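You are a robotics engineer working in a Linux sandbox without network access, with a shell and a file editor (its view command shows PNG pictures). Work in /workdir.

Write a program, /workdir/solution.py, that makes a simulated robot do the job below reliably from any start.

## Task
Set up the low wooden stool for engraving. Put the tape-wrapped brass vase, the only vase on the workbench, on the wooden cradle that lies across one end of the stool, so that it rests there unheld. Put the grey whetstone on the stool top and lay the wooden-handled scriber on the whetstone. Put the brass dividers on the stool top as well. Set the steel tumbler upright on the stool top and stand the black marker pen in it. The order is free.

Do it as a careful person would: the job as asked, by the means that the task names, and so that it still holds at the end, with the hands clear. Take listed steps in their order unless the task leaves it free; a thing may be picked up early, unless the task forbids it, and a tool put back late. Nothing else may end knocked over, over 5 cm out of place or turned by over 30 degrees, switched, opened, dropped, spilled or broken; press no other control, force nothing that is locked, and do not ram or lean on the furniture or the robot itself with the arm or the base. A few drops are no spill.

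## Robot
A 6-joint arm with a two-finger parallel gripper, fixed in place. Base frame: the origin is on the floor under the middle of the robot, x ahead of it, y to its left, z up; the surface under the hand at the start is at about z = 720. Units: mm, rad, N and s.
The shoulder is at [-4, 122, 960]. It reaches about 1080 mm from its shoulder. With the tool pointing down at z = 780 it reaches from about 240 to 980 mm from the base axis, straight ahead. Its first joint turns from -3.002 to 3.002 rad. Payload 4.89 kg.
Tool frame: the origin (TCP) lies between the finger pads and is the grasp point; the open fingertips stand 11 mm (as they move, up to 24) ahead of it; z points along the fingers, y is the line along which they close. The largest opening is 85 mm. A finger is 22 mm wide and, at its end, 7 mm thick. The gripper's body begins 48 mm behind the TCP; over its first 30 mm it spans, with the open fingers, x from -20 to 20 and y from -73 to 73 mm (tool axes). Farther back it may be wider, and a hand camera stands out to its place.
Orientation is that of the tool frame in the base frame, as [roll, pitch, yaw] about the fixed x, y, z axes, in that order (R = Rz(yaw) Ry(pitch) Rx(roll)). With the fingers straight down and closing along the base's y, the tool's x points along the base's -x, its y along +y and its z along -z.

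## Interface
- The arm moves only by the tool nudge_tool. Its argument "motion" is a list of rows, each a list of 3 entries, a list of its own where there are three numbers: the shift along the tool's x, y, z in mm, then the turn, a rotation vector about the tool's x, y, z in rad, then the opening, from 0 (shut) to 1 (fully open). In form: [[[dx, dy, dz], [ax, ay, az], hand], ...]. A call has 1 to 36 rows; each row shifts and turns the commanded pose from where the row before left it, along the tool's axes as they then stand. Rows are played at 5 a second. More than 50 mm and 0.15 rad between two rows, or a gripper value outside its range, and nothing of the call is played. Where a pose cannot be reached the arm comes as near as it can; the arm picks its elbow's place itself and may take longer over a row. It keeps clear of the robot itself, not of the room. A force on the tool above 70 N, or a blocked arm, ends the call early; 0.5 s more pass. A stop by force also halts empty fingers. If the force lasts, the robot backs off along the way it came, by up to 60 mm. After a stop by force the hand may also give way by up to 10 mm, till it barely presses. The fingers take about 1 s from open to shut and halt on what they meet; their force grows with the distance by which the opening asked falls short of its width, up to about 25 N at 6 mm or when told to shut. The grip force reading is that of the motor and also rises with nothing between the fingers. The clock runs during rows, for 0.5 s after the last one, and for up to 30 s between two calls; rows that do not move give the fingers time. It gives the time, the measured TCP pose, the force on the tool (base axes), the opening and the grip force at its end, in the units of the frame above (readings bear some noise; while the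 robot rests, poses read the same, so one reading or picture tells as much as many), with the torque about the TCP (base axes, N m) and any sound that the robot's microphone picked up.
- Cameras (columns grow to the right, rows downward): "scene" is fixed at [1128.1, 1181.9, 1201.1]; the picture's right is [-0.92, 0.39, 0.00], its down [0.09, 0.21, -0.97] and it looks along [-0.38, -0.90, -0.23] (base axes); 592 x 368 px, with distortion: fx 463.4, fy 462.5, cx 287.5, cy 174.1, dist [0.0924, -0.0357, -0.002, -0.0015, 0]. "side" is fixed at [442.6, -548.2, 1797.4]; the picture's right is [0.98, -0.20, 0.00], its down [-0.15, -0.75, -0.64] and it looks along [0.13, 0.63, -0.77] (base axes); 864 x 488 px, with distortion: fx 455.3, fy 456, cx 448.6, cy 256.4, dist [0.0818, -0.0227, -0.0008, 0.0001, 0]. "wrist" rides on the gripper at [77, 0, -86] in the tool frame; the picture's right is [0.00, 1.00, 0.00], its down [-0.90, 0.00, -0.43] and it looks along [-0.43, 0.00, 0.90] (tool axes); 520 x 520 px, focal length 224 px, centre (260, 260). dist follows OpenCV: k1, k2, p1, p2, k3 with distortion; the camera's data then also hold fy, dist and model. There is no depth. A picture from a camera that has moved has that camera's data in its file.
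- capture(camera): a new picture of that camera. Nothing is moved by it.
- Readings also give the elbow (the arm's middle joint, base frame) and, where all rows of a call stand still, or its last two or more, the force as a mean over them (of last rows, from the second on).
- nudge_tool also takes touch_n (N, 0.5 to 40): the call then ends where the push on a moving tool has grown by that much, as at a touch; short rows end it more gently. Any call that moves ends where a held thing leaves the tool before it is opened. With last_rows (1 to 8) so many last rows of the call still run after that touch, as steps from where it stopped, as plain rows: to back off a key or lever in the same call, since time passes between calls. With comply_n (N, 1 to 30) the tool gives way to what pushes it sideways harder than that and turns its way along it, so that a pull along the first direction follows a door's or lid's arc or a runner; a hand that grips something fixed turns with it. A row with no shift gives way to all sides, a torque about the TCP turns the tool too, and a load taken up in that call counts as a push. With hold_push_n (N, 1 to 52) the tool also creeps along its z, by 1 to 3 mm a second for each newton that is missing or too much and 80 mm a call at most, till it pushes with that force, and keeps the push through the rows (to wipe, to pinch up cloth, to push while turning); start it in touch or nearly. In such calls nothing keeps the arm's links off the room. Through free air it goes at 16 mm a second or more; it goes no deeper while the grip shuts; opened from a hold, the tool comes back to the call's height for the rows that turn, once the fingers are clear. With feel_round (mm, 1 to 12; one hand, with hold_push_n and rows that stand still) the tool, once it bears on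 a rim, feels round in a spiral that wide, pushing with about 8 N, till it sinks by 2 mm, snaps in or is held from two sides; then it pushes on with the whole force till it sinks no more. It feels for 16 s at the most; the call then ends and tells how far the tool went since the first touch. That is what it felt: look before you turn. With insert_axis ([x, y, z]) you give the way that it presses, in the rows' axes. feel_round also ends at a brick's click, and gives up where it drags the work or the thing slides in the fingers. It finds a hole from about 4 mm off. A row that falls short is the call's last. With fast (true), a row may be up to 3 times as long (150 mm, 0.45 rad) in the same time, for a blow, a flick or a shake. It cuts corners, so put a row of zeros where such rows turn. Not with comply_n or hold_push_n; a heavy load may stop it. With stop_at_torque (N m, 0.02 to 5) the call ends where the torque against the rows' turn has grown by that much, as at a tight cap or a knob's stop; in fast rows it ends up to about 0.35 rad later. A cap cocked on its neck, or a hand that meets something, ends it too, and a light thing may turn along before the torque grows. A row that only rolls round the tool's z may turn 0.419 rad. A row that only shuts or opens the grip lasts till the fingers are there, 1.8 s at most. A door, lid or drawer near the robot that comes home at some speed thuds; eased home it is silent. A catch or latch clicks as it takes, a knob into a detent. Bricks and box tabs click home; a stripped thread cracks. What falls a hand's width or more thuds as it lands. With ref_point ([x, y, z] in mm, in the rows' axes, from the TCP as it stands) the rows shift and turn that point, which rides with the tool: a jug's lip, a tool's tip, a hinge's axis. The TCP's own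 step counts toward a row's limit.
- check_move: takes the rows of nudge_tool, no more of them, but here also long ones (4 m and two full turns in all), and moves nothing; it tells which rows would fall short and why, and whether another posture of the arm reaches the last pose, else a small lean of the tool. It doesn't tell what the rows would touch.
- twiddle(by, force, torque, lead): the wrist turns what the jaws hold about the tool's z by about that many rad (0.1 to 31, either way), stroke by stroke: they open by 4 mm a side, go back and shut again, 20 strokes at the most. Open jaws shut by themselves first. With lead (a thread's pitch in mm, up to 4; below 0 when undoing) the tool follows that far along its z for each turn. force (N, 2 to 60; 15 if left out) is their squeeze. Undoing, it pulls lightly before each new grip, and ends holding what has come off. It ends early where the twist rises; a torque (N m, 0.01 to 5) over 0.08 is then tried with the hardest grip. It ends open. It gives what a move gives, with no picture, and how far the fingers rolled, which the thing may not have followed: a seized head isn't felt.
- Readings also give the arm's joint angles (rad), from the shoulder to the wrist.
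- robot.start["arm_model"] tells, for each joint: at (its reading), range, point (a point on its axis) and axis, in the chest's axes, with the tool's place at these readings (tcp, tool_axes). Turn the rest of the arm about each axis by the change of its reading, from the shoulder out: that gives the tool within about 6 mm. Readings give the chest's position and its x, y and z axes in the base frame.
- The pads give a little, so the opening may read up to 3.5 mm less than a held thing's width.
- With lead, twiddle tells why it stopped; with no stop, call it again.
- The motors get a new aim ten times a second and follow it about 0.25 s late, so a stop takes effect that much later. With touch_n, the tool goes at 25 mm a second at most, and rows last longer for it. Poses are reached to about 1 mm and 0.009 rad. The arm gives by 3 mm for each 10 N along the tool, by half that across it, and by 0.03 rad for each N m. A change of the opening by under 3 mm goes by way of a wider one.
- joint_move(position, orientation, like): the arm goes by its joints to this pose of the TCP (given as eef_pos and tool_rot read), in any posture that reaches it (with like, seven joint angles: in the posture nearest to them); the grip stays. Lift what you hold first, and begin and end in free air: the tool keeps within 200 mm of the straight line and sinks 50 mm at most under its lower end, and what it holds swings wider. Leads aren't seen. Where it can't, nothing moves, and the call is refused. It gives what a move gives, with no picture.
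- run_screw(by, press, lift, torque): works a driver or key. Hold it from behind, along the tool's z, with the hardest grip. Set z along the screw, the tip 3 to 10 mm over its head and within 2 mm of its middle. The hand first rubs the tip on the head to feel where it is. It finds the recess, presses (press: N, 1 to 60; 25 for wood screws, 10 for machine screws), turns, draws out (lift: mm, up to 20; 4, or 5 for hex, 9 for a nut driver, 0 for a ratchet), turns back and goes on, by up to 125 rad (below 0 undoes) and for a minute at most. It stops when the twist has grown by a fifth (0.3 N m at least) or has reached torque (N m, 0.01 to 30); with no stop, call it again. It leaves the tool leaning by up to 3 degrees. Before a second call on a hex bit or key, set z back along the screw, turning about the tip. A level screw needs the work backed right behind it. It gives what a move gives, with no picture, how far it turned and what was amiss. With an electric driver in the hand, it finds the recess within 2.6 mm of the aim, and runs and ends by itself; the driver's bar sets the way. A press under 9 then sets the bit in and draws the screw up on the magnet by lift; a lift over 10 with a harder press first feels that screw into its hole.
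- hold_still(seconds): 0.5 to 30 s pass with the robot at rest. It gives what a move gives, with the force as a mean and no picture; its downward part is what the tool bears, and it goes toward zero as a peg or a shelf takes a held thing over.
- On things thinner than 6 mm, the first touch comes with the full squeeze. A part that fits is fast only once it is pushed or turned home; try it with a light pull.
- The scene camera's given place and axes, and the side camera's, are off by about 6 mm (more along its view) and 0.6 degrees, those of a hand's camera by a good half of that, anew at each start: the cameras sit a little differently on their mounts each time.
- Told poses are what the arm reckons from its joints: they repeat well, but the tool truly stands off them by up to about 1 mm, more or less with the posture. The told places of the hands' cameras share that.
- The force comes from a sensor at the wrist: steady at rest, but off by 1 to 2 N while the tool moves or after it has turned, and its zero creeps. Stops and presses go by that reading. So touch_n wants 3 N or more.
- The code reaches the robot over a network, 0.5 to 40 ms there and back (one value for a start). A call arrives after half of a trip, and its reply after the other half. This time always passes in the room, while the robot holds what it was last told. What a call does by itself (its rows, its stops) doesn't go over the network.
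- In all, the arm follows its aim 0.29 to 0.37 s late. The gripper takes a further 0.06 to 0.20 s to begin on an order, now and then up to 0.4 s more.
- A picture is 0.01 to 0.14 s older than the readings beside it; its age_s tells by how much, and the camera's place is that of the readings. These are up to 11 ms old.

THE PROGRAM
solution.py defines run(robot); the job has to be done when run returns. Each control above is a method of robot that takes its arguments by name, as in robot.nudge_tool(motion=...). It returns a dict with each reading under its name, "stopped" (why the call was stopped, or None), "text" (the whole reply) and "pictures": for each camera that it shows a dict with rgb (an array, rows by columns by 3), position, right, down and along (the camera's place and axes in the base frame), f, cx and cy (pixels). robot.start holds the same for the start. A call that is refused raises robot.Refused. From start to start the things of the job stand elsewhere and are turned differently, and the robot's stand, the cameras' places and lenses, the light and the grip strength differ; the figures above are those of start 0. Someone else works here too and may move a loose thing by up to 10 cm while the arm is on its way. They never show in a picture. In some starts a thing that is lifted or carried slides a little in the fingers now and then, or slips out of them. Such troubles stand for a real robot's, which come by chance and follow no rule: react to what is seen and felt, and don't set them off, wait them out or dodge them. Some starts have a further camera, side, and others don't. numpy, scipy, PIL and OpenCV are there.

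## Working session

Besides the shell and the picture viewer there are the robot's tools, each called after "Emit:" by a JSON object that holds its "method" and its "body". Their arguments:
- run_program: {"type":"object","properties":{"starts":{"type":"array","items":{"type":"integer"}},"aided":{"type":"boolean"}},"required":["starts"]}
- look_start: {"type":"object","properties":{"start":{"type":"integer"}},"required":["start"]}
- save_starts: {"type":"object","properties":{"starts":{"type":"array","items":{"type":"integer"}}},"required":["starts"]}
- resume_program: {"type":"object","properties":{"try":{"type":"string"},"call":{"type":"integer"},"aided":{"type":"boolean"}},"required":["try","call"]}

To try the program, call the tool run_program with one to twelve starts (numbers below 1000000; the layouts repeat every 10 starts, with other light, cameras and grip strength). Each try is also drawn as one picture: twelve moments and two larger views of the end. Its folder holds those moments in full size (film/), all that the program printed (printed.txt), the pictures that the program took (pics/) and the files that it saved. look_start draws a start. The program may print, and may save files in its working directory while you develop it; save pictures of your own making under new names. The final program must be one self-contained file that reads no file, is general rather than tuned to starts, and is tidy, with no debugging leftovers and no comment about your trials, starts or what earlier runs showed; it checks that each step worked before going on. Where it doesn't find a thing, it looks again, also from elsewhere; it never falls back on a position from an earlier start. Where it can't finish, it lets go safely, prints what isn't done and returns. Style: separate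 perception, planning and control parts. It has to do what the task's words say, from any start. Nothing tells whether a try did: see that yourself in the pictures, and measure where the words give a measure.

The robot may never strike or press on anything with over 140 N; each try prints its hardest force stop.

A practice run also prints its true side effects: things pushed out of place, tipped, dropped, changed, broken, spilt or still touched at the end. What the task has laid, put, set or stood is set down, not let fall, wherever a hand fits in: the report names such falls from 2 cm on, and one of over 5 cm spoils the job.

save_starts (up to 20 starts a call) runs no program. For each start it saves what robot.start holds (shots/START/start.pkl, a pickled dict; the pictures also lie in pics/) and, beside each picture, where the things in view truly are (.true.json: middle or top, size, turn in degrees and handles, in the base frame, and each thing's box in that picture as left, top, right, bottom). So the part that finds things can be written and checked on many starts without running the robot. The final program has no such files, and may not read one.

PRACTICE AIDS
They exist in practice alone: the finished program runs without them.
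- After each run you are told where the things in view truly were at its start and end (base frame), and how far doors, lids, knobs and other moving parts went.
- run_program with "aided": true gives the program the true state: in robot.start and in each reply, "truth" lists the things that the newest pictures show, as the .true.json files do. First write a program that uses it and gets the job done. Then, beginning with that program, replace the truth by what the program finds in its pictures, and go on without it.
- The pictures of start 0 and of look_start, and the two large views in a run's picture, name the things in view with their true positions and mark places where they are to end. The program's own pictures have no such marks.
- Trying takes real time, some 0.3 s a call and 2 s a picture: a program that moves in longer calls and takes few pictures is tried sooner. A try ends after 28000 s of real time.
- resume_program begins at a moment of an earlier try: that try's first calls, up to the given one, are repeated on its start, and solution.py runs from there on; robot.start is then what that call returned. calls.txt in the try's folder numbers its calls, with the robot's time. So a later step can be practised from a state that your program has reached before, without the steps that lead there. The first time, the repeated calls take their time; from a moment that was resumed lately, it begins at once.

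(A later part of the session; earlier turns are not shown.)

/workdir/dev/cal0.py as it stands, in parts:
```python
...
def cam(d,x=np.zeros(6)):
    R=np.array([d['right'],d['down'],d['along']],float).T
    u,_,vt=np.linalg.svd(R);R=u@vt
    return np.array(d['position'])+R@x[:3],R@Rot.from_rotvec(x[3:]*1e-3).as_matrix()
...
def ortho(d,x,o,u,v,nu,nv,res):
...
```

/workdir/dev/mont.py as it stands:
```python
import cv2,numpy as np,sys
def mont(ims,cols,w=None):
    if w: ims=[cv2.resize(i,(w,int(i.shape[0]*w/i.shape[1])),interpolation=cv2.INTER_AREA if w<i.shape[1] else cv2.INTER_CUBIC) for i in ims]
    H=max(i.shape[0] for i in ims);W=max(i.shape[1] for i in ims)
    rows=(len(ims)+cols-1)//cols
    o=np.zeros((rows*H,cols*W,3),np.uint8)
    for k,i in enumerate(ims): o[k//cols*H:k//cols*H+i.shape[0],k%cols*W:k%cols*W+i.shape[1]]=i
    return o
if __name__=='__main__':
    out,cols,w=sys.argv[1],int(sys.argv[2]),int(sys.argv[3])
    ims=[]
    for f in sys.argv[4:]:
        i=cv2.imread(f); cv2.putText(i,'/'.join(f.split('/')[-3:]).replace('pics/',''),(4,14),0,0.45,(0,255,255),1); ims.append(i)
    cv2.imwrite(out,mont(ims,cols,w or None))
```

View /workdir/tmp/a.png

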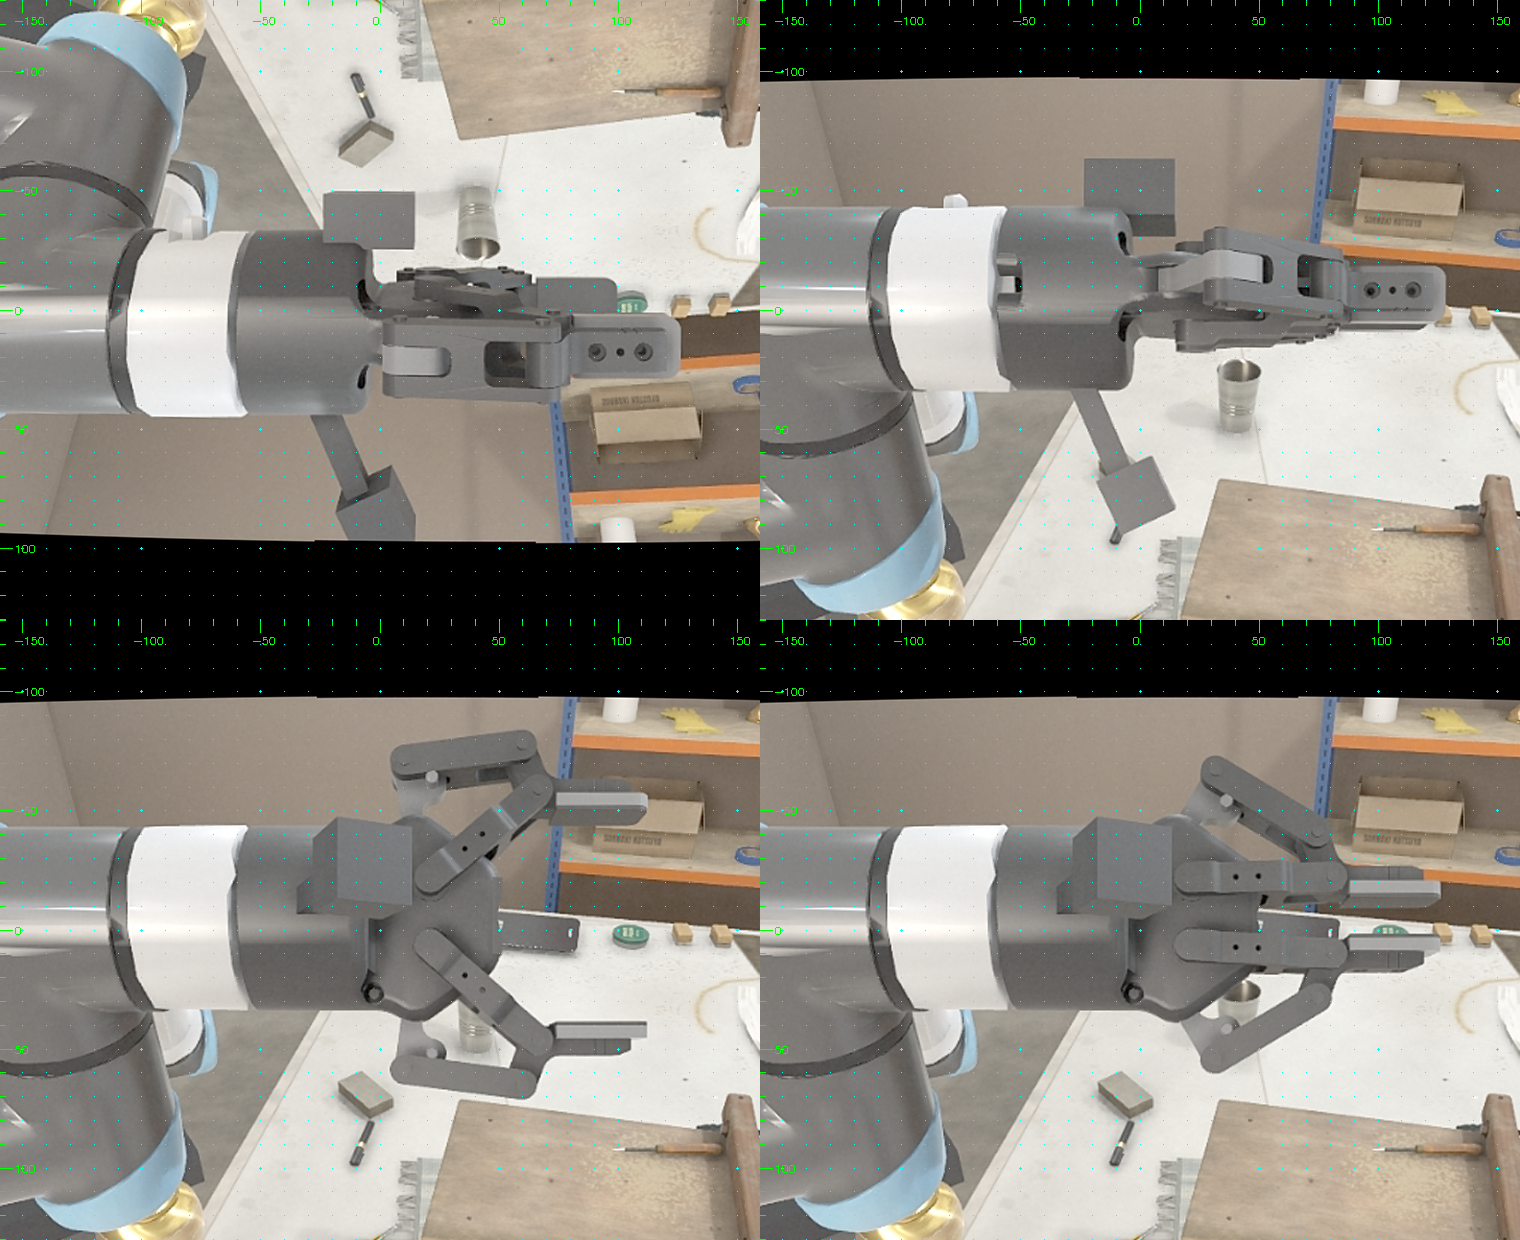

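```bash
cd /workdir; cat > dev/stand.py <<'E'
import sys,pickle,time;sys.path.insert(0,'dev')
from cal0 import *
import cal0
from mont import mont
def projd(d,x,P):
    p,R=cam(d,x);c=(P-p)@R;u=c[...,:2]/c[...,2:]
    if 'dist' in d:
        k1,k2,p1,p2,k3=d['dist'];r2=(u**2).sum(-1,keepdims=True)
        u=u*(1+k1*r2+k2*r2*r2)
    return u*[d['f'],d.get('fy',d['f'])]+[d['cx']-.5,d['cy']-.5]
cal0.proj=projd
def S(s,c,g=1):
    d=pickle.load(open(f'shots/{s}/start.pkl','rb'))['pictures'][c];d['rgb']=(255*(d['rgb']/255.)**g).astype(np.uint8);return d
z=np.zeros(6)
ims=[ortho(S(4,'side',.5),z,[0,0,797],[1,0,0],[0,-1,0],700,500,1),ortho(S(2,'side',.5),z,[0,0,797],[1,0,0],[0,-1,0],700,500,1),ortho(S(10,'side'),z,[650,0,720],[1,0,0],[0,-1,0],700,700,1.4),ortho(S(0,'side'),z,[650,0,720],[1,0,0],[0,-1,0],700,700,1.4)]
cv2.imwrite('tmp/a.png',np.vstack([np.hstack(ims[:2]),np.hstack(ims[2:])]))
E
python3 dev/stand.py
```

```text
(no output)
```

View /workdir/tmp/a.png

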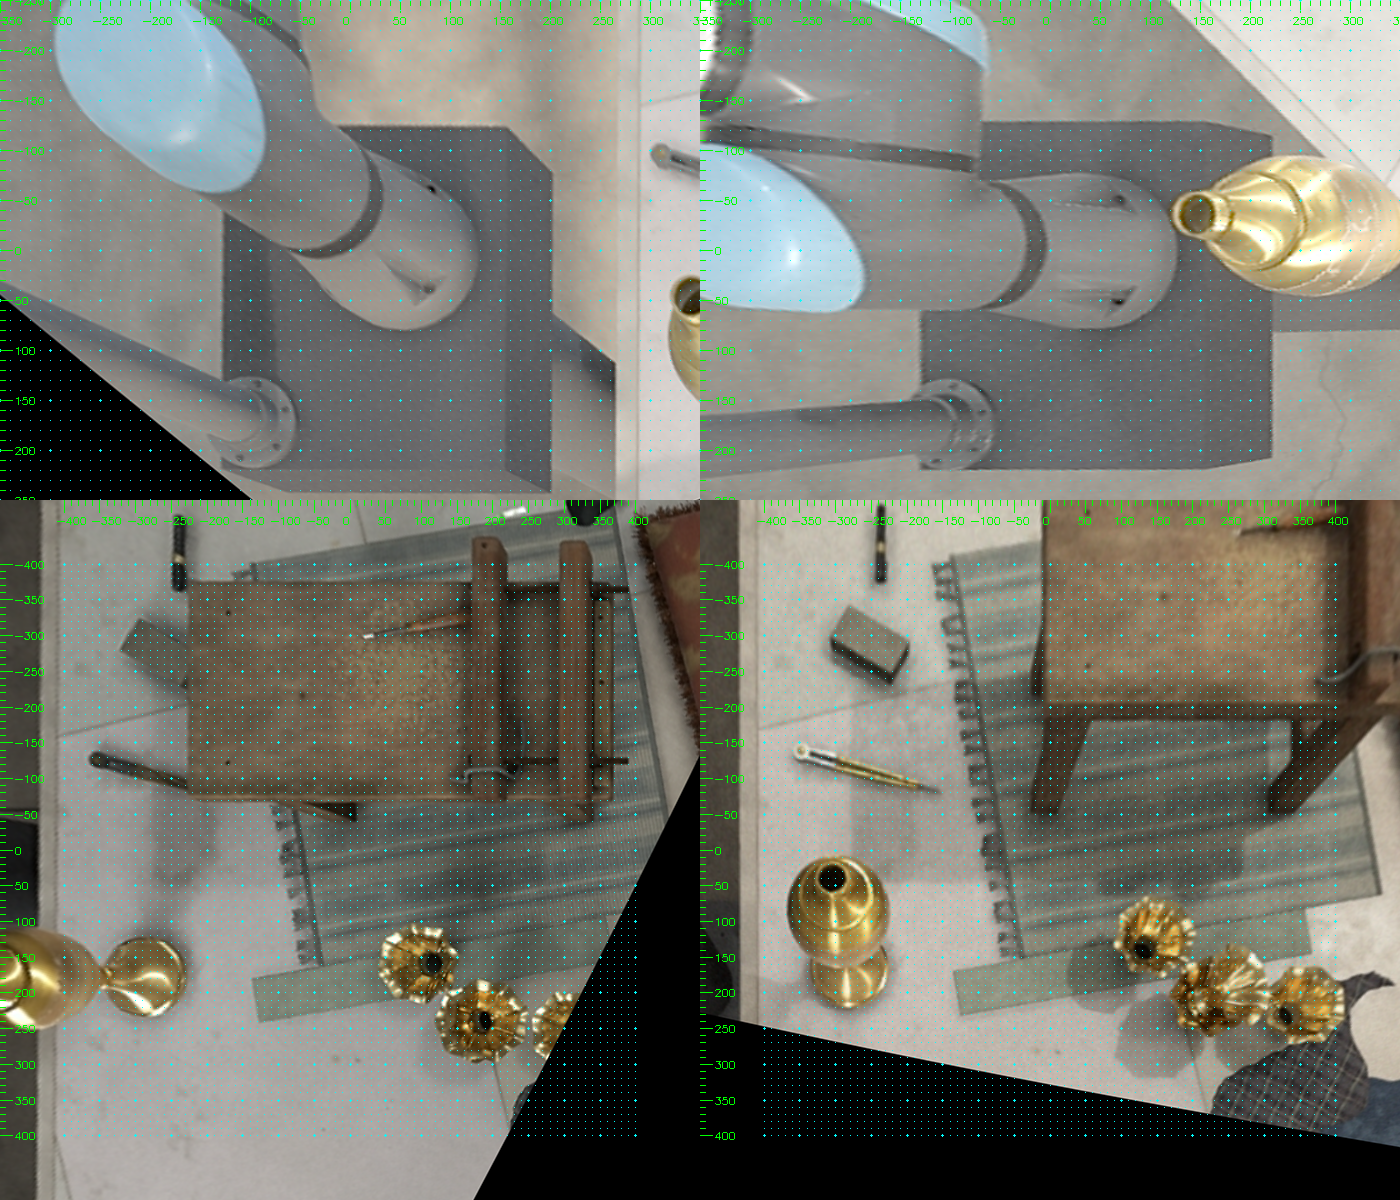

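```bash
cd /workdir; mkdir -p src; cat > src/a_model.py <<'E'
"""Set up the engraver's stool: vase on the cradle; whetstone, scriber, dividers, tumbler and pen on the top.

Parts: shapes and frames, perception, planning, control, and the job itself.
Units are mm, rad, N and s. Poses are 4 x 4 matrices in the robot's base frame.
"""
import itertools
from dataclasses import dataclass, field

import cv2
import numpy as np
from scipy.optimize import least_squares
from scipy.spatial.transform import Rotation, Slerp

# ======================================================================================
# Frames and shapes
# ======================================================================================

UP = np.array([0.0, 0.0, 1.0])


def unit(v):
    return v / np.maximum(np.linalg.norm(v, axis=-1, keepdims=True), 1e-9)


def wrap(angle):
    return (angle + np.pi) % (2 * np.pi) - np.pi


def shift(x=0.0, y=0.0, z=0.0):
    pose = np.eye(4)
    pose[:3, 3] = x, y, z
    return pose


def turn(axis, angle):
    """Rotation about 'x', 'y' or 'z'; an array of angles gives a stack of poses."""
    i, j = {"x": (1, 2), "y": (2, 0), "z": (0, 1)}[axis]
    pose = np.tile(np.eye(4), np.shape(angle) + (1, 1))
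    pose[..., i, i] = pose[..., j, j] = np.cos(angle)
    pose[..., j, i] = np.sin(angle)
    pose[..., i, j] = -np.sin(angle)
    return pose


def twist(vector):
    """Pose from a shift and a rotation vector."""
    pose = shift(*vector[:3])
    pose[:3, :3] = Rotation.from_rotvec(vector[3:]).as_matrix()
    return pose


def inverse(pose):
    return np.linalg.inv(pose)


def apply(pose, points):
    """Points (n, 3) carried by one pose, or by each of a stack of poses."""
    return points @ np.swapaxes(pose[..., :3, :3], -1, -2) + pose[..., None, :3, 3]


def heading(pose):
    return np.arctan2(pose[..., 1, 0], pose[..., 0, 0])


def distance(a, b):
    return float(np.linalg.norm(a[:3, 3] - b[:3, 3]))


def angle_between(a, b):
    return float(np.arccos(np.clip(unit(a) @ unit(b), -1, 1)))


def levelled(poses, up):
    """The poses, each turned about its origin by the least that makes its own vector `up` vertical."""
    now = poses[..., :3, :3] @ up
    axis = np.cross(now, UP)
    angle = np.arctan2(np.linalg.norm(axis, axis=-1), now[..., 2])
    result = poses.copy()
    result[..., :3, :3] = Rotation.from_rotvec(unit(axis) * angle[..., None]).as_matrix() @ poses[..., :3, :3]
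    return result


class Box:
    def __init__(self, x, y, z):
        self.low, self.high = np.array([x, y, z], float).T

    def distance(self, points):
        excess = np.maximum(self.low - points, points - self.high)
        return np.linalg.norm(np.maximum(excess, 0), axis=-1) + np.minimum(excess.max(-1), 0)

    def corners(self):
        return np.array(list(itertools.product(*zip(self.low, self.high))))

    def hull(self):
        counts = np.ceil((self.high - self.low) / 30).astype(int) + 1
        return np.array(list(itertools.product(*map(np.linspace, self.low, self.high, counts))))


class Lathe:
    """A body of revolution about z, from (height, radius) pairs; a hollow one is only its wall."""

    def __init__(self, profile, hollow=False):
        self.height, self.radii = np.array(profile, float).T
        self.hollow = hollow

    def radius(self, height):
        return np.interp(height, self.height, self.radii)

    def distance(self, points):
        r, h = np.hypot(points[..., 0], points[..., 1]), points[..., 2]
        outline = [(self.height[0], 0.0), *zip(self.height, self.radii)]
        if not self.hollow:
            outline.append((self.height[-1], 0.0))
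        nearest = np.full(r.shape, np.inf)
        for (h0, r0), (h1, r1) in zip(outline, outline[1:]):
            t = np.clip(((h - h0) * (h1 - h0) + (r - r0) * (r1 - r0)) / ((h1 - h0) ** 2 + (r1 - r0) ** 2), 0, 1)
            nearest = np.minimum(nearest, np.hypot(h - h0 - t * (h1 - h0), r - r0 - t * (r1 - r0)))
        inside = (h > self.height[0]) & (h < self.height[-1]) & (r < self.radius(h)) & (not self.hollow)
        return np.where(inside, -nearest, nearest)

    def rings(self, heights, count):
        angle = np.arange(count) * 2 * np.pi / count
        r = self.radius(heights)[:, None]
        return np.stack(np.broadcast_arrays(r * np.cos(angle), r * np.sin(angle), heights[:, None]), -1)

    def hull(self):
        return self.rings(np.linspace(self.height[0], self.height[-1], 7), 10).reshape(-1, 3)


BENCH_HEIGHT = 720.0        # nominal; measured during the survey
STOOL_HEIGHT = 255.0
STOOL_HALF = (225.0, 116.5)
RAIL_HEIGHT = 38.0
CRADLE_SEAT = (152.0, 9.0)  # where on the stool the search for the gap between the rails begins

VASE = Lathe([(0, 55), (7, 55), (15, 45), (28, 30), (42, 20), (60, 14), (82, 14), (100, 15), (112, 22), (130, 38),
              (155, 52), (185, 59.5), (205, 56), (228, 42), (238, 30), (250, 22), (260, 17.5), (273, 17.5)])
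TUMBLER = Lathe([(0, 31.5), (122, 41.2)])
TUMBLER_WALL = Lathe([(0, 29.5), (122, 39.2)], hollow=True)
TUMBLER_FLOOR = 7.0
PEN_HALF, PEN_RADIUS = 53.5, 7.5

# Stool: origin amid its top, x towards the cradle. Cradle: origin amid the gap, level with the rails' tops.
# Vase and tumbler: origin amid the foot. The rest: origin in the middle, x along it, to its point or cap.
SHAPES = {
    "stool": Box((-225, 225), (-116.5, 116.5), (-STOOL_HEIGHT, 0)),
    "cradle": Box((-62, 62), (-138, 138), (-RAIL_HEIGHT, 0)),
    "vase": VASE,
    "tumbler": TUMBLER,
    "whetstone": Box((-49, 49), (-26, 26), (-12.5, 12.5)),
    "scriber": Box((-64, 64), (-6.5, 6.5), (-6, 6)),
    "dividers": Box((-108, 108), (-13, 13), (-4, 4)),
    "pen": Box((-PEN_HALF, PEN_HALF), (-PEN_RADIUS, PEN_RADIUS), (-PEN_RADIUS, PEN_RADIUS)),
}
REST_HEIGHT = {"vase": 0.0, "tumbler": 0.0, "whetstone": 12.5, "scriber": 6.0, "dividers": 4.0, "pen": PEN_RADIUS}


@dataclass
class World:
    """What is known of the bench: its height, the things' poses, and clutter as (shape, pose) pairs."""
    bench: float = BENCH_HEIGHT
    poses: dict = field(default_factory=dict)
    clutter: list = field(default_factory=list)


class Setback(Exception):
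    """A step did not work out; it may be tried again."""


E
cat > src/c_plan.py <<'E'
# ======================================================================================
# Planning
# ======================================================================================

SHOULDER = np.array([60.0, 0.0, 960.0])
UPPER_ARM, FOREARM, WRIST_SIDE, WRIST_AHEAD, WRIST_TO_TCP = 425.0, 392.0, 134.0, 100.0, 242.0
JOINT_LOW = np.array([-2.8, -1.3, 0.3, -1.0, 0.3, -2.9])
JOINT_HIGH = np.array([2.8, 1.8, 2.72, 4.6, 2.84, 2.9])
FLANGE = turn("x", -np.pi / 2) @ turn("z", np.pi)
FINGERS_DOWN = turn("y", np.pi)
FULL_OPENING = 85.0
STAND = [(Box((-130, 157), (-220, 128), (0, 797)), np.eye(4)),
         (Lathe([(797, 76), (900, 62), (1030, 62)]), shift(*SHOULDER[:2])),
         (Lathe([(797, 30), (2000, 30)]), shift(-95, -172))]


def arm_frames(joints):
    """Poses of shoulder, elbow, the two wrist joints and the tool, for joint angles (..., 6)."""
    pan, lift, bend, pitch, swing, roll = np.moveaxis(joints, -1, 0)
    shoulder = shift(*SHOULDER) @ turn("z", pan) @ turn("y", lift)
    elbow = shoulder @ shift(z=UPPER_ARM) @ turn("y", bend)
    wrist = elbow @ shift(z=FOREARM) @ turn("y", -pitch)
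    knuckle = wrist @ shift(WRIST_AHEAD, WRIST_SIDE) @ turn("x", -swing)
    return shoulder, elbow, wrist, knuckle, knuckle @ FLANGE @ turn("z", roll) @ shift(z=WRIST_TO_TCP)


def solve_joints(tools):
    """Joint angles for tool poses, elbow up and wrist unflipped, and whether each is in reach."""
    centre = tools[..., :3, 3] - WRIST_TO_TCP * tools[..., :3, 2] - SHOULDER
    span = np.maximum(np.hypot(centre[..., 0], centre[..., 1]), WRIST_SIDE)
    pan = wrap(np.arctan2(centre[..., 1], centre[..., 0]) - np.arcsin(WRIST_SIDE / span))
    local = turn("z", -pan) @ tools
    swing = np.arccos(np.clip(local[..., 1, 2], -1, 1))
    slope = np.arctan2(-local[..., 0, 2], -local[..., 2, 2])
    out = np.sqrt(span ** 2 - WRIST_SIDE ** 2) - WRIST_AHEAD * np.cos(slope)
    rise = centre[..., 2] + WRIST_AHEAD * np.sin(slope)
    bend = np.arccos(np.clip((out ** 2 + rise ** 2 - UPPER_ARM ** 2 - FOREARM ** 2) / (2 * UPPER_ARM * FOREARM), -1, 1))
    lift = np.arctan2(out, rise) - np.arctan2(FOREARM * np.sin(bend), UPPER_ARM + FOREARM * np.cos(bend))
    pitch = wrap(lift + bend - slope - 1.8) + 1.8
    roll = heading(inverse(turn("y", slope) @ turn("x", -swing) @ FLANGE) @ local)
    joints = np.stack([pan, lift, bend, pitch, swing, roll], -1)
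    return joints, (span > WRIST_SIDE + 25) & ((joints > JOINT_LOW) & (joints < JOINT_HIGH)).all(-1)


def balls(start, end, radius, count):
    """A link as a row of spheres (x, y, z, radius)."""
    return np.c_[np.linspace(start, end, count), np.full(count, radius)]


def fingertip_reach(opening):
    """How far the fingertips stand ahead of the TCP."""
    return np.sqrt(57.15 ** 2 - (opening / 2 - 6) ** 2) - 33.15


def finger_balls(opening):
    tip, side = fingertip_reach(opening), opening / 2
    parts = []
    for x, y in itertools.product((-1, 1), repeat=2):
        parts += [balls((7 * x, (side + 4) * y, tip - 4), (7 * x, (side + 7) * y, tip - 38), 4.5, 5),
                  balls((8 * x, (side + 23) * y, tip - 49), (8 * x, (57 + 0.1 * side) * y, tip - 96), 9, 4)]
    return np.vstack(parts)


UPPER_ARM_BALLS = np.vstack([balls((0, 138, 0), (0, 138, UPPER_ARM), 56, 8), balls((0, 0, UPPER_ARM), (0, 70, UPPER_ARM), 60, 2)])
FOREARM_BALLS = balls((0, 7, 60), (0, 7, FOREARM), 44, 8)
WRIST_BALLS = np.vstack([balls((0, -20, 0), (0, 100, 0), 44, 4), balls((-20, WRIST_SIDE, 0), (70, WRIST_SIDE, 0), 44, 3)])
HAND_BALLS = np.vstack([balls((0, 0, -262), (0, 0, -135), 43, 5), balls((0, -22, -68), (0, 22, -68), 20, 3),
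                        balls((0, -24, -95), (0, 24, -95), 22, 3), balls((26, 0, -114), (-26, 0, -114), 14, 2),
                        balls((55, 0, -116), (66, 0, -110), 8, 2), balls((83, -7, -101), (83, 7, -101), 18, 2),
                        *(balls((-47, y, -114), (-47, y, -95), 11, 2) for y in (-8, 8))])


def carried(frames, spheres):
    """Spheres placed by a stack of frames: (poses, spheres, 4)."""
    centres = apply(frames, spheres[:, :3])
    return np.concatenate([centres, np.broadcast_to(spheres[:, 3:], centres.shape[:-1] + (1,))], -1)


def gap_to(solids, spheres, floor=-np.inf):
    """Least distance, for each pose, from its spheres to the solids and to a level floor."""
    gap = (spheres[..., 2] - spheres[..., 3]).min(-1) - floor
    for shape, pose in solids:
        gap = np.minimum(gap, (shape.distance(apply(inverse(pose), spheres[..., :3])) - spheres[..., 3]).min(-1))
    return gap


def gap_between(first, second):
    apart = np.linalg.norm(first[:, :, None, :3] - second[:, None, :, :3], axis=-1)
    return (apart - first[:, :, None, 3] - second[:, None, :, 3]).min((1, 2))


@dataclass
class Hold:
    """A thing in the hand: its pose in the tool frame, and whether it has to stay upright."""
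    name: str
    pose: np.ndarray
    upright: bool = False


class Space:
    """The room that the robot has, with a given opening and load."""
    OWN_MARGIN = 20.0

    def __init__(self, world, opening, hold=None, touching=None):
        """`touching` names the things that fingers and load may meet; with it they may meet the bench too."""
        self.world, self.hold, self.touching = world, hold, touching
        self.fingers = finger_balls(opening)
        if hold:
            hull = apply(hold.pose, SHAPES[hold.name].hull())
            self.fingers = np.vstack([self.fingers, np.c_[hull, np.zeros(len(hull))]])

    def solids(self, without=()):
        without = (*without, self.hold and self.hold.name)
        return [(SHAPES[n], p) for n, p in self.world.poses.items() if n not in without] + self.world.clutter

    def room(self, tools):
        """Clearance at each tool pose; far below zero where the pose is out of reach."""
        joints, reached = solve_joints(tools)
        room = np.full(len(tools), -1000.0)
        if reached.any():
            room[reached] = self.room_at(joints[reached])
        return room

    def room_at(self, joints):
        shoulder, elbow, wrist, _, tool = arm_frames(joints)
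        upper, fore = carried(shoulder, UPPER_ARM_BALLS), carried(elbow, FOREARM_BALLS)
        wrist, hand, fingers = carried(wrist, WRIST_BALLS), carried(tool, HAND_BALLS), carried(tool, self.fingers)
        outer = np.concatenate([wrist, hand, fingers], 1)
        own = np.min([gap_to(STAND, outer), gap_to(STAND[2:], upper), gap_between(outer, upper[:, :8]),
                      gap_between(outer[:, len(WRIST_BALLS) + 3:], fore)], 0)
        body = gap_to(self.solids(), np.concatenate([upper, fore, wrist, hand], 1), self.world.bench)
        if self.touching is None:
            tips = gap_to(self.solids(), fingers, self.world.bench)
        else:
            tips = gap_to(self.solids(self.touching), fingers) + 4
        return np.min([own - self.OWN_MARGIN, body, tips], 0)


def straight(start, end, count=None):
    """Tool poses on the straight way from one pose to another."""
    rotations = Rotation.from_matrix([start[:3, :3], end[:3, :3]])
    count = count or 2 + int(max(distance(start, end) / 12, (rotations[0].inv() * rotations[1]).magnitude() / 0.04))
    poses = np.tile(np.eye(4), (count, 1, 1))
    poses[:, :3, :3] = Slerp([0, 1], rotations)(np.linspace(0, 1, count)).as_matrix()
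    poses[:, :3, 3] = np.linspace(start[:3, 3], end[:3, 3], count)
    return poses


def sweep(start, end, hold):
    """Tool poses on the way that moves all joints evenly, corrected so that an upright load stays upright."""
    first, last = solve_joints(np.array([start, end]))[0]
    poses = arm_frames(np.linspace(first, last, 3 + int(np.abs(last - first) @ (40, 35, 25, 12, 12, 6))))[-1]
    if hold and hold.upright:
        poses = levelled(poses, end[:3, :3].T @ UP)
    return poses


def passable(space, poses, margin):
    """Whether a leg keeps the margin (or, near its ends, the room that they have) and no joint jumps."""
    room = space.room(poses)
    if room.min() < -500 or np.abs(np.diff(solve_joints(poses)[0], axis=0)).max() > 0.35:
        return False
    way = np.r_[0, np.cumsum(np.linalg.norm(np.diff(poses[:, :3, 3], axis=0), axis=1))]
    needed = np.minimum(margin, np.minimum(room[0] + 0.1 * way, room[-1] + 0.1 * (way[-1] - way)) - 3)
    return bool((room >= needed).all())


def route(space, start, goal, margin=30.0):
    """Legs (stacks of tool poses) of a short clear way from start to goal."""
    def raised(pose):
        options = [(0, pose)]
        for height in (60, 130, 210, 300, 400):
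            higher = shift(z=height) @ pose
            if not passable(space, straight(pose, higher), margin):
                break
            if space.room(higher[None])[0] >= margin:
                options.append((height, higher))
        return options

    def legs(tops, middle):
        return [leg for leg in (straight(start, tops[0]), *middle, straight(tops[1], goal))
                if not np.allclose(leg[0], leg[-1], atol=1e-3)]

    direct = sweep(start, goal, space.hold)
    if passable(space, direct, margin):
        return [direct]
    pairs = sorted(itertools.product(raised(start), raised(goal)), key=lambda pair: pair[0][0] + pair[1][0])
    for (_, first), (_, last) in pairs[1:]:
        middle = sweep(first, last, space.hold)
        if passable(space, middle, margin):
            return legs((first, last), [middle])
    chance = np.random.default_rng(0)
    for attempt in range(300):
        (_, first), (_, last) = pairs[chance.integers(len(pairs))]
        mean = solve_joints(np.array([first, last]))[0].mean(0)
        via = arm_frames(mean + chance.normal((0, -0.15, -0.15, 0, 0, 0), 0.25 + attempt / 600))[-1]
        if space.hold and space.hold.upright:
            via = levelled(via, goal[:3, :3].T @ UP)
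        if space.room(via[None])[0] >= margin:
            middle = [sweep(first, via, space.hold), sweep(via, last, space.hold)]
            if all(passable(space, leg, margin) for leg in middle):
                return legs((first, last), middle)
    raise Setback("no clear way for the arm")


E
cat > dev/feas.py <<'E'
import sys,glob,json,time
src=open('src/a_model.py').read()+open('src/c_plan.py').read()
exec(src)
np.set_printoptions(precision=2,suppress=True,linewidth=220)
def truth_world(things):
    w=World()
    for t in things:
        n=t['name'];c=t.get('centre',t.get('top'));y=np.radians(t['yaw'])
        if 'brass vase' in n: w.poses['vase']=shift(c[0],c[1],c[2]-136.5)
        elif 'tumbler' in n: w.poses['tumbler']=shift(c[0],c[1],c[2]-61)
        elif 'stool top' in n: w.poses['stool']=shift(*c)@turn('z',y-np.pi/2)@shift(66)
        elif 'vase cradle' in n: w.poses['cradle']=shift(*c)@turn('z',y-np.pi/2)@shift(-21,-2,19)
        elif 'whetstone' in n: w.poses['whetstone']=shift(*c)@turn('z',y+np.pi/2)
    return w
def load(s):
    T={}
    for f in glob.glob(f'shots/{s}/pics/*.true.json'):
        for t in json.load(open(f))['things']: T[t['name']]=t
    return list(T.values())
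if __name__=='__main__':
  q=np.array([0.483,-0.15,1.407,1.257,1.571,0.483]);T=arm_frames(q)[-1];print(T,solve_joints(T))
  yaws=np.radians(np.arange(-180,180,15))
  for s in (0,1,2,3,4,15,6,7,8,9):
    w=truth_world(load(s));print('==',s,w.poses['vase'][:2,3])
    for h,th,ahead in ((72,22,10),(72,15,10),(272,35,8),(272,25,8)):
        G=turn('z',yaws)@shift(z=h)@turn('y',-np.radians(90-th))@FINGERS_DOWN@shift(z=-ahead)
        sp=Space(w,60,touching=('vase',))
        P=w.poses['vase']@G
        pre=w.poses['vase']@turn('z',yaws)@shift(-90,0,h+(20 if h<100 else 40))@turn('y',-np.radians(90-th))@FINGERS_DOWN@shift(z=-ahead)
        r=np.minimum(np.minimum(sp.room(P),sp.room(pre)),sp.room(shift(z=60)@P))
        print(h,th,'pick ',' '.join('%3d'%v if v>-9 else '  .' for v in r))
        w2=World(poses=dict(w.poses));w2.poses['vase']=shift(*w.poses['cradle'][:3,3]);sp=Space(w2,60,touching=('vase',))
        P=w2.poses['vase']@G;w3=World(poses=dict(w.poses));r=np.minimum(sp.room(P),Space(w3,60,touching=('vase',)).room(shift(z=30)@P))
        print(h,th,'place',' '.join('%3d'%v if v>-9 else '  .' for v in r))
E
python3 dev/feas.py
```

```text
[[  -1.      0.      0.    360.31]
 [  -0.      1.     -0.    308.74]
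 [  -0.     -0.     -1.   1259.23]
 [   0.      0.      0.      1.  ]] (array([ 0.48, -0.15,  1.41,  1.26,  1.57,  0.48]), np.True_)
== 0 [ 374. -169.]
72 22 pick    .  -1   .   .   .  -3  -3   .   .   .   .   .   .   .  -6  -1   .   .   .   .   .   .   .   .
72 22 place   .   .   .   .   .   .   .   .   1  16  16  16  16  16  16  16  16  16   .   .   .   .   .   .
72 15 pick    .   .   .   .   .   .   .   .   .   .   .   .   .   .   .   .   .   .   .   .   .   .   .   .
72 15 place   .   .   .   .   .   .   .   .  -3  13  18  15  15  15  17  13   2   .   .   .   .   .   .   .
272 35 pick   41  38  26  15  12  12  16  21   .   .   .   .  -1   4  -3  41  41  41   .   .   .   .   .   .
272 35 place   .   .   .   .   .   .   .   .   .   .   .  41  41  41  41   .   .   .   .   .   .   .   .   .
272 25 pick    .  35  19   7   0   0   5   .   .   .   .   .   .   .  -7  40  40   .   .   .   .   .   .   .
272 25 place   .   .   .   .   .   .   .   .   .   .  36  40  40  40  40  40   .   .   .   .   .   .   .   .
== 1 [417. 120.]
72 22 pick    .   .   .   .   .   .   .   .  -3  -1   .   .   .   .   .   .   .  -1  -1  -1   .   .   .   .
72 22 place   .   .   .   .   .   .   .   .   0  14  16  16  16  16  16  16  16  16   .   .   .   .   .   .
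72 15 pick    .   .   .   .   .   .  -2   .   .   .   .   .   .   .   .   .   .   2   .   .   .   .   .   .
72 15 place   .   .   .   .   .   .   .   .  -8  11  19  16  15  15  17  13   2   .   .   .   .   .   .   .
272 35 pick    .   .   .  16  35  27  16  12  12  16   .   .   .   .   .   8  41  41  41  41  41   .   .   .
272 35 place   .   .   .   .   .   .   .   .   .   .  37  41  41  41  41  41  41   .   .   .   .   .   .   .
272 25 pick    .   .   .   .  13  21   8   0   0   4   5   .   .   .   .   .  40  40  40  40   .   .   .   .
272 25 place   .   .   .   .   .   .   .   .   .   .  32  40  40  40  40  40  40   .   .   .   .   .   .   .
== 2 [377.  13.]
72 22 pick    .   .   .   .   .   .   .  -2  -6   .   .   .   .   .   .   .  -1   .   .   .   .   .   .   .
72 22 place   .   .   .   .   .   .   .   .   .   .   .  16  16  16  16  16  16  16  16  16   .   .   .   .
72 15 pick    .   .   .   .   .   .   .   .   .   .   .   .   .   .   .   .   .   .   .   .   .   .   .   .
72 15 place   .   .   .   .   .   .   .   .   .   .   .   2  13  19  15  15  17  23  13   .   .   .   .   .
272 35 pick    .   .  41  38  27  16  12  11   .   .   .   .   .   .   .   1  41  41  41  41   .   .   .   .
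272 35 place   .   .   .   .   .   .   .   .   .   .   .   .   .  41  41  41  41   .   .   .   .   .   .   .
272 25 pick    .   .   .  36  21   9   0   0  -6   .   .   .   .   .   .   .  40  40   .   .   .   .   .   .
272 25 place   .   .   .   .   .   .   .   .   .   .   .   .  37  40  40  40  40  40   .   .   .   .   .   .
== 3 [346. -24.]
72 22 pick    .   .   .   .   .   .   .   .   .   .   .   .   .   .   .   .   .   .   .   .   .   .   .   .
72 22 place   .   .   .   .   .   .   .   .   0  14  16  16  16  16  16  16  16  16   .   .   .   .   .   .
72 15 pick    .   .   .   .   .  -8   .   .   .   .   .   .   .   .   .   .   .   .   .   .   .   .   .   .
72 15 place   .   .   .   .   .   .   .   .  -8  11  19  16  15  15  17  13   2   .   .   .   .   .   .   .
272 35 pick    .  41  33  33  22  13  14  -4   .   .   .   .   .   .   .   0  30  41  41   .   .   .   .   .
272 35 place   .   .   .   .   .   .   .   .   .   .  37  41  41  41  41  41  41   .   .   .   .   .   .   .
272 25 pick    .   .   .  29  15   4   0   0   .   .   .   .   .   .   .   .   .   .   .   .   .   .   .   .
272 25 place   .   .   .   .   .   .   .   .   .   .  32  40  40  40  40  40  40   .   .   .   .   .   .   .
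== 4 [ 459. -156.]
72 22 pick    .   .  -1   .   .  -3  -2  -1   .   .   .   .   .   .  -1  -1  -1  -1   .   .   .   .   .   .
72 22 place   .   .   .   .   .   .   .   .   .  16  16  16  16  16  16  16  16  16   .   .   .   .   .   .
72 15 pick    .   .   .   .   .   .   .   .   .   .   .   .   .   .   2   2   .   .   .   .   .   .   .   .
72 15 place   .   .   .   .   .   .   .   .   .  12  19  16  15  15  17  13   2   .   .   .   .   .   .   .
272 35 pick   41  41  31  19  11  11  16  19  32   .   .   .  22  36  41  41  41  41  41   .   .   .   .   .
272 35 place   .   .   .   .   .   .   .   .   .   .   .   .  41  41  41   .   .   .   .   .   .   .   .   .
272 25 pick    .  39  26  11   0   0   1   3  23   .   .   .   .  20  40  40  40  40   .   .   .   .   .   .
272 25 place   .   .   .   .   .   .   .   .   .   .   .  40  40  40  40  40   .   .   .   .   .   .   .   .
== 15 [270. 268.]
72 22 pick    .   .   .   .   .   .   .  -1  -3   .  -4  -3   .   .   .   .   .   .   .  -1  -1   .   .   .
72 22 place   .   .   .   .   .   .   .   .   0  14  16  16  16  16  16  16  16  16   .   .   .   .   .   .
72 15 pick    .   .   .   .   .   .   .   .   2   .  -7   .   .   .   .   .   .   .   .   .   .   .   .   .
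72 15 place   .   .   .   .   .   .   .   .  -8  11  19  16  15  15  17  13   2   .   .   .   .   .   .   .
272 35 pick    .   .   .   .   .  41  41  30  19  11   5   .   .   .   .   .   .   .  12  41  41  41  41   .
272 35 place   .   .   .   .   .   .   .   .   .   .  37  41  41  41  41  41  41   .   .   .   .   .   .   .
272 25 pick    .   .   .   .   .   .  38  25  11   0   0  -8   .   .   .   .   .   .  -3  40  40  40   .   .
272 25 place   .   .   .   .   .   .   .   .   .   .  32  40  40  40  40  40  40   .   .   .   .   .   .   .
== 6 [ 438. -137.]
72 22 pick    .   .   .   .   .  -6  -6  -6   .   .   .   .   .   .  -1  -1  -1  -1   .   .   .   .   .   .
72 22 place   .   .   .   .   .   .   .   4  16  16  16  16  16  16  16  16  16   .   .   .   .   .   .   .
72 15 pick    .   .   .   .   .   .   .   .   .   .   .   .   .   .   2   2   .   .   .   .   .   .   .   .
72 15 place   .   .   .   .   .   .   .   1   2  13  19  15  16  18  26  13   .   .   .   .   .   .   .   .
272 35 pick    .  12  24  21  11  11  16  18  30   .   .   .   .  41  35  41  41  41  41   .   .   .   .   .
272 35 place   .   .   .   .   .   .   .   .   .   .  41  41  41  41   .   .   .   .   .   .   .   .   .   .
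272 25 pick    .   9  10  12   1   0   1   1  19   .   .   .   .  23  26  40  40  40   .   .   .   .   .   .
272 25 place   .   .   .   .   .   .   .   .   .  39  40  40  40  40  40   .   .   .   .   .   .   .   .   .
== 7 [315.  84.]
72 22 pick    .   .   .   .   .  -1  -4   .  -6   .   .   .   .   .   .   .   .   .   .   .   .   .   .   .
72 22 place   .   .   .   .   .   .   .   .   0  14  16  16  16  16  16  16  16  16   .   .   .   .   .   .
72 15 pick    .   .   .   .   .   .  -2   .   .   .   .   .   .   .   .   .   .   .   .   .   .   .   .   .
72 15 place   .   .   .   .   .   .   .   .  -8  11  19  16  15  15  17  13   2   .   .   .   .   .   .   .
272 35 pick    .   .   .  41  39  28  18  -7   .   .   .   .   .   .   .   .   .   0  22  41   .   .   .   .
272 35 place   .   .   .   .   .   .   .   .   .   .  37  41  41  41  41  41  41   .   .   .   .   .   .   .
272 25 pick    .   .   .   .  37  23  11   0   .   .   .   .   .   .   .   .   .   .   .   .   .   .   .   .
272 25 place   .   .   .   .   .   .   .   .   .   .  32  40  40  40  40  40  40   .   .   .   .   .   .   .
== 8 [452.  11.]
72 22 pick    .   .   .   .   .   .   .  -3  -1   .   .   .   .   .   .   .  -1  -1  -1   .   .   .   .   .
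72 22 place   .   .   .   .   .   .   .   .   .  11  16  16  16  16  16  16  16  16   .   .   .   .   .   .
72 15 pick    .   .   .   .   .  -5   .   .   .   .   .   .   .   .   .   2   2   .   .   .   .   .   .   .
72 15 place   .   .   .   .   .   .   .   .   .   9  19  16  15  15  16  13   2   .   .   .   .   .   .   .
272 35 pick    .   .  33  33  25  14  12  13  17   5   .   .   .   .  36  41  41  41  41  41   .   .   .   .
272 35 place   .   .   .   .   .   .   .   .   .   .   .   .  41  41  41   .   .   .   .   .   .   .   .   .
272 25 pick    .   .   .   9  19   6   0   0   4   7   .   .   .   .   .  40  40  40  40   .   .   .   .   .
272 25 place   .   .   .   .   .   .   .   .   .   .   .  40  40  40  40  40   .   .   .   .   .   .   .   .
== 9 [ 344. -118.]
72 22 pick    .   .   .   .   .   .  -2   .   .   .   .   .   .   .   .   .   .   .   .   .   .   .   .   .
72 22 place   .   .   .   .   .   .   .   .   0  14  16  16  16  16  16  16  16  16   .   .   .   .   .   .
72 15 pick    .   .   .   .   .   .   .   .   .   .   .   .   .   .   .   .   .   .   .   .   .   .   .   .
72 15 place   .   .   .   .   .   .   .   .  -8  11  19  16  15  15  17  13   2   .   .   .   .   .   .   .
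272 35 pick   41  41  31  20  12  12  14   .   .   .   .   .   .   .   .  16  41  41   .   .   .   .   .   .
272 35 place   .   .   .   .   .   .   .   .   .   .  37  41  41  41  41  41  41   .   .   .   .   .   .   .
272 25 pick    .  39  26  12   1   2   1   .   .   .   .   .   .   .   .  22   .   .   .   .   .   .   .   .
272 25 place   .   .   .   .   .   .   .   .   .   .  32  40  40  40  40  40  40   .   .   .   .   .   .   .
```

```bash
cd /workdir; cat > src/d_control.py <<'E'
# ======================================================================================
# Control
# ======================================================================================

class Arm:
    """Plays planned ways on the robot and keeps its latest readings."""
    MAX_ROWS = 36

    def __init__(self, robot):
        self.robot, self.state = robot, robot.start
        self.order = min(FULL_OPENING, self.state["width"])

    @property
    def tool(self):
        pose = shift(*self.state["eef_pos"])
        pose[:3, :3] = Rotation.from_euler("xyz", self.state["tool_rot"]).as_matrix()
        return pose

    @property
    def width(self):
        return self.state["width"]

    def play(self, poses, **options):
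        """One call through these poses; returns why it was stopped, if it was."""
        steps = inverse(np.array([self.tool, *poses[:-1]])) @ np.array(poses)
        turns = Rotation.from_matrix(steps[:, :3, :3]).as_rotvec()
        rows = [[step[:3, 3].tolist(), by.tolist(), self.order / FULL_OPENING] for step, by in zip(steps, turns)]
        try:
            self.state = self.robot.nudge_tool(motion=rows, **options)
        except self.robot.Refused as refusal:
            raise Setback(f"a move was refused: {refusal}") from refusal
        return self.state["stopped"]

    def paced(self, leg, pace):
        """The leg as calls of rows that speed up and slow down gently; pace is 1 for the top speed."""
        rotations = Rotation.from_matrix(leg[:, :3, :3])
        effort = np.maximum(np.linalg.norm(np.diff(leg[:, :3, 3], axis=0), axis=1) / 46,
                            (rotations[:-1].inv() * rotations[1:]).magnitude() / 0.135)
        way = np.r_[0, np.cumsum(effort / pace + 1e-6)]
        bounds = np.linspace(0, way[-1], 2 + int(way[-1] / (self.MAX_ROWS - 4)))
        for begin, end in zip(bounds, bounds[1:]):
            count = int(np.ceil(end - begin)) + 2
            speed = np.minimum(1, np.minimum(np.arange(1, count + 1), np.arange(count, 0, -1)) / 3)
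            marks = np.minimum(begin + (end - begin) * np.cumsum(speed) / speed.sum(), way[-1])
            poses = np.tile(np.eye(4), (count, 1, 1))
            poses[:, :3, :3] = Slerp(way, rotations)(marks).as_matrix()
            poses[:, :3, 3] = np.transpose([np.interp(marks, way, leg[:, k, 3]) for k in range(3)])
            yield list(poses)

    def follow(self, legs, pace=1.0):
        calls = [[]]
        for poses in itertools.chain.from_iterable(self.paced(leg, pace) for leg in legs):
            if len(calls[-1]) + len(poses) > self.MAX_ROWS:
                calls.append([])
            calls[-1] += poses
        for poses in filter(None, calls):
            stopped = self.play(poses)
            if stopped:
                raise Setback(f"a move was stopped: {stopped}")
            if distance(self.tool, poses[-1]) > 8:
                raise Setback("a move fell short")

    def slide(self, goal, pace=0.5):
        self.follow([straight(self.tool, goal)], pace)

    def feel(self, goal, force=4.0, step=4.0):
        """Creep straight towards the goal; True if something was touched on the way."""
        count = int(np.clip(np.ceil(distance(self.tool, goal) / step), 1, self.MAX_ROWS))
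        return bool(self.play(straight(self.tool, goal, count + 1)[1:], touch_n=force))

    def grip(self, opening, rows=2):
        self.order = float(np.clip(opening, 0, FULL_OPENING))
        self.play([self.tool] * rows)
        return self.width

    def load(self):
        """Mean force on the resting tool, in base axes."""
        self.state = self.robot.hold_still(seconds=0.6)
        return np.array(self.state["wrist_force"])


E
cat > dev/ex4.py <<'E'
np.set_printoptions(precision=2,suppress=True,linewidth=220)
import pickle
def truth_poses(things):
    P={}
    for t in things:
        n=t['name'];c=t.get('centre',t.get('top'));y=np.radians(t['yaw'])
        if 'brass vase' in n: P['vase']=shift(c[0],c[1],c[2]-136.5)
        elif 'tumbler' in n: P['tumbler']=shift(c[0],c[1],c[2]-61)
        elif 'stool top' in n: P['stool']=shift(*c)@turn('z',y-np.pi/2)@shift(66)
        elif 'vase cradle' in n: P['cradle']=shift(*c)@turn('z',y-np.pi/2)@shift(-21,-2,19)
        elif 'whetstone' in n: P['whetstone']=shift(*c)@turn('z',y+np.pi/2)
        elif 'scriber' in n: P['scriber']=shift(*c)@turn('z',y)@shift(-2,0,1)
        elif 'brass dividers' in n: P['dividers']=shift(*c)@turn('z',y)
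        elif 'marker pen' in n: P['pen']=shift(*c)@turn('z',y+np.pi/2)@shift(5.5)
    return P
def run(robot):
    a=Arm(robot);w=World();w.poses=truth_poses(robot.start['truth']);LOG=[]
    def show(tag):
        r=a.state
        print(tag,r['t'],r['eef_pos'],'F',r['wrist_force'],'w',r['width'],r['grip_force'],r['stopped'] or '')
    def look(name,cam='wrist'):
        r=robot.capture(camera=cam)
        LOG.append(dict(r['pictures'][cam],cam=cam,tag=name,tool=a.tool,truth=r['truth'],width=a.width))
        P=truth_poses(r['truth'])
        for n,p in P.items():
            if n in w.poses and n!=name and distance(p,w.poses[n])>5: print('   MOVED',n,w.poses[n][:3,3],p[:3,3])
        key={'vase':'brass vase','pen':'marker pen','dividers':'brass div'}.get(name,name)
        for t in r['truth']:
            if key in t['name']: print('     ',name,t['centre'],t['yaw'],t['tilt'])
        w.poses.update(P)
    def go(goal,hold=None,pace=1):
        a.follow(route(Space(w,a.width,hold),a.tool,goal),pace)
    def best(stacks,space,cost=0):
        room=np.min([space.room(s) for s in stacks],0);k=np.argmax(np.minimum(room,35)-cost)
        print('  room',room[k].round(),k);return k
    yaws=np.radians(np.arange(-180,180,10))
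    def setdown(goal,hold,opening,back,force=3):
        go(shift(z=45)@goal,hold,.6);show('over');look(hold.name)
        a.slide(shift(z=12)@goal,.3);a.feel(shift(z=-8)@goal,force,2);show('touch');look(hold.name)
        a.grip(opening,3);show('open');a.slide(back(a.tool));look(hold.name)
    def vase():
        G=turn('z',yaws)@shift(z=271)@turn('y',-np.radians(55))@FINGERS_DOWN@shift(z=-8)
        for _ in range(3):
            V=w.poses['vase'];P=V@G;pre=P@shift(z=-90)
            k=best([P,pre,shift(z=60)@P],Space(w,85,touching=('vase',)),8*abs(solve_joints(P)[0][:,0]-np.arctan2(V[1,3],V[0,3])))
            go(pre[k]);look('vase')
            if distance(V,w.poses['vase'])<4:break
            print('   MOVED vase');show('at')
        a.feel(P[k],4,5);show('in');look('vase');f0=a.load();a.grip(0,3);show('shut')
        hold=Hold('vase',inverse(a.tool)@V,True)
        a.slide(shift(z=50)@a.tool,.3);print('weight',a.load()-f0);show('up');look('vase')
        Q=shift(*w.poses['cradle'][:3,3])@G;k=best([shift(z=45)@Q],Space(w,35,hold,touching=('cradle',)),solve_joints(Q)[0][:,2]*-10)
        setdown(Q[k],hold,85,lambda t:t@shift(z=-90))
    def flat(name,target,opening,along,width,tilts=(0,15,-15,25,-25)):
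        sup=REST_HEIGHT[name]
        G=np.array([shift(along,0,-sup+1)@turn('y',np.radians(t))@turn('z',f)@FINGERS_DOWN@shift(z=-fingertip_reach(width)-11*abs(np.tan(np.radians(t)))) for t in tilts for f in (0,np.pi)])
        if name=='whetstone': G=shift(z=4)@G
        cost=np.repeat(np.abs(tilts),2)*.4
        a.grip(opening)
        for _ in range(3):
            V=w.poses[name];P=V@G;pre=shift(z=80)@P;sp=Space(w,opening,touching=(name,'stool','whetstone') if name=='scriber' else (name,))
            k=best([P,pre],sp,cost+abs(solve_joints(P)[0][:,5]))
            go(pre[k]);look(name)
            if distance(V,w.poses[name])<4:break
            print('   MOVED',name);show('at')
        a.slide(shift(z=15)@P[k]);look(name)
        if name=='whetstone': a.feel(P[k])
        else:
            a.feel(shift(z=-10)@P[k],4,2);show('touch');print('   planned',P[k][:3,3]);a.slide(shift(z=fingertip_reach(width)-fingertip_reach(opening)+1)@a.tool);show('back')
        f0=a.load();a.grip(0,3);show('shut');hold=Hold(name,inverse(a.tool)@V)
        a.slide(shift(z=50)@a.tool,.3);print('weight',a.load()-f0);show('up');look(name)
        return hold
    def flatput(name,target,opening,along,width):
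        hold=flat(name,target,opening,along,width)
        Q=np.array([target()@turn('z',f)@inverse(hold.pose) for f in (0,np.pi)])
        k=best([Q,shift(z=45)@Q],Space(w,opening,hold,touching=('stool','whetstone')),abs(solve_joints(Q)[0][:,5]))
        setdown(Q[k],hold,width+16,lambda t:shift(z=90)@t)
    def tumbler():
        a.grip(30)
        G=np.array([turn('z',y)@shift(0,38.8,100)@turn('x',-0.08)@turn('y',np.radians(t))@turn('z',f)@FINGERS_DOWN@shift(z=-12) for y in yaws for t in (0,20,-20,30,-30) for f in (0,np.pi)])
        cost=np.tile(np.repeat([0,20,20,30,30],2),len(yaws))*.3
        for _ in range(3):
            V=w.poses['tumbler'];P=V@G;pre=shift(z=80)@P;q=solve_joints(P)[0]
            k=best([P,pre,shift(z=140)@P],Space(w,30,touching=('tumbler',)),cost+3*abs(q[:,5])+20*np.maximum(0,.8-q[:,2]))
            go(pre[k]);look('tumbler')
            if distance(V,w.poses['tumbler'])<4:break
            print('   MOVED tumbler');show('at')
        a.feel(P[k],4,5);show('in');look('tumbler');f0=a.load();a.grip(0,3);show('shut');hold=Hold('tumbler',inverse(a.tool)@V,True)
        a.slide(shift(z=50)@a.tool,.3);print('weight',a.load()-f0);show('up');look('tumbler')
        Q=w.poses['stool']@shift(-10,10)@turn('z',yaws)@inverse(hold.pose)
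        k=best([Q,shift(z=90)@Q],Space(w,30,hold,touching=('stool',)),3*abs(solve_joints(Q)[0][:,5]))
        setdown(Q[k],hold,24,lambda t:shift(z=90)@t)
    def pen():
        hold=flat('pen',None,40,PEN_HALF-22,14,(45,))
        Q=np.array([w.poses['tumbler']@turn('z',y)@shift(-14,0,TUMBLER_FLOOR+2)@turn('y',np.radians(-90+16))@turn('x',f)@shift(PEN_HALF)@inverse(hold.pose) for y in yaws for f in (np.pi,)])
        print('tool z',Q[18,:3,2],inverse(w.poses['tumbler'])@Q[18])
        k=best([Q,shift(z=140)@Q],Space(w,30,hold,touching=('tumbler',)),3*abs(solve_joints(Q)[0][:,5]))
        go(shift(z=140)@Q[k],hold,.6);show('over');look('pen')
        a.slide(shift(z=40)@Q[k],.3);a.feel(shift(z=-3)@Q[k],3,2);show('touch');print('   planned',Q[k][:3,3]);look('pen')
        a.grip(24,3);show('open');a.slide(shift(z=100)@a.tool,.3);look('pen');look('tumbler')
    S=lambda *p:(lambda:w.poses['stool']@shift(*p))
    for f in (vase,lambda:flatput('whetstone',S(-135,50,12.5),80,0,52),lambda:flatput('scriber',lambda:w.poses['whetstone']@shift(z=18.5),36,-12,11),lambda:flatput('dividers',S(-80,-75,4),50,-22,19),tumbler,pen):
        print('-----')
        try: f()
        except Setback as e:
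            print('SETBACK',e,a.state['text'][-300:]);show('at');a.load();look('','scene');print(a.state['truth']);a.grip(60);a.slide(shift(z=50)@a.tool)
    pickle.dump(LOG,open('log.pkl','wb'))
E
cat src/a_model.py src/c_plan.py src/d_control.py dev/ex4.py > solution.py
```

```text
(no output)
```

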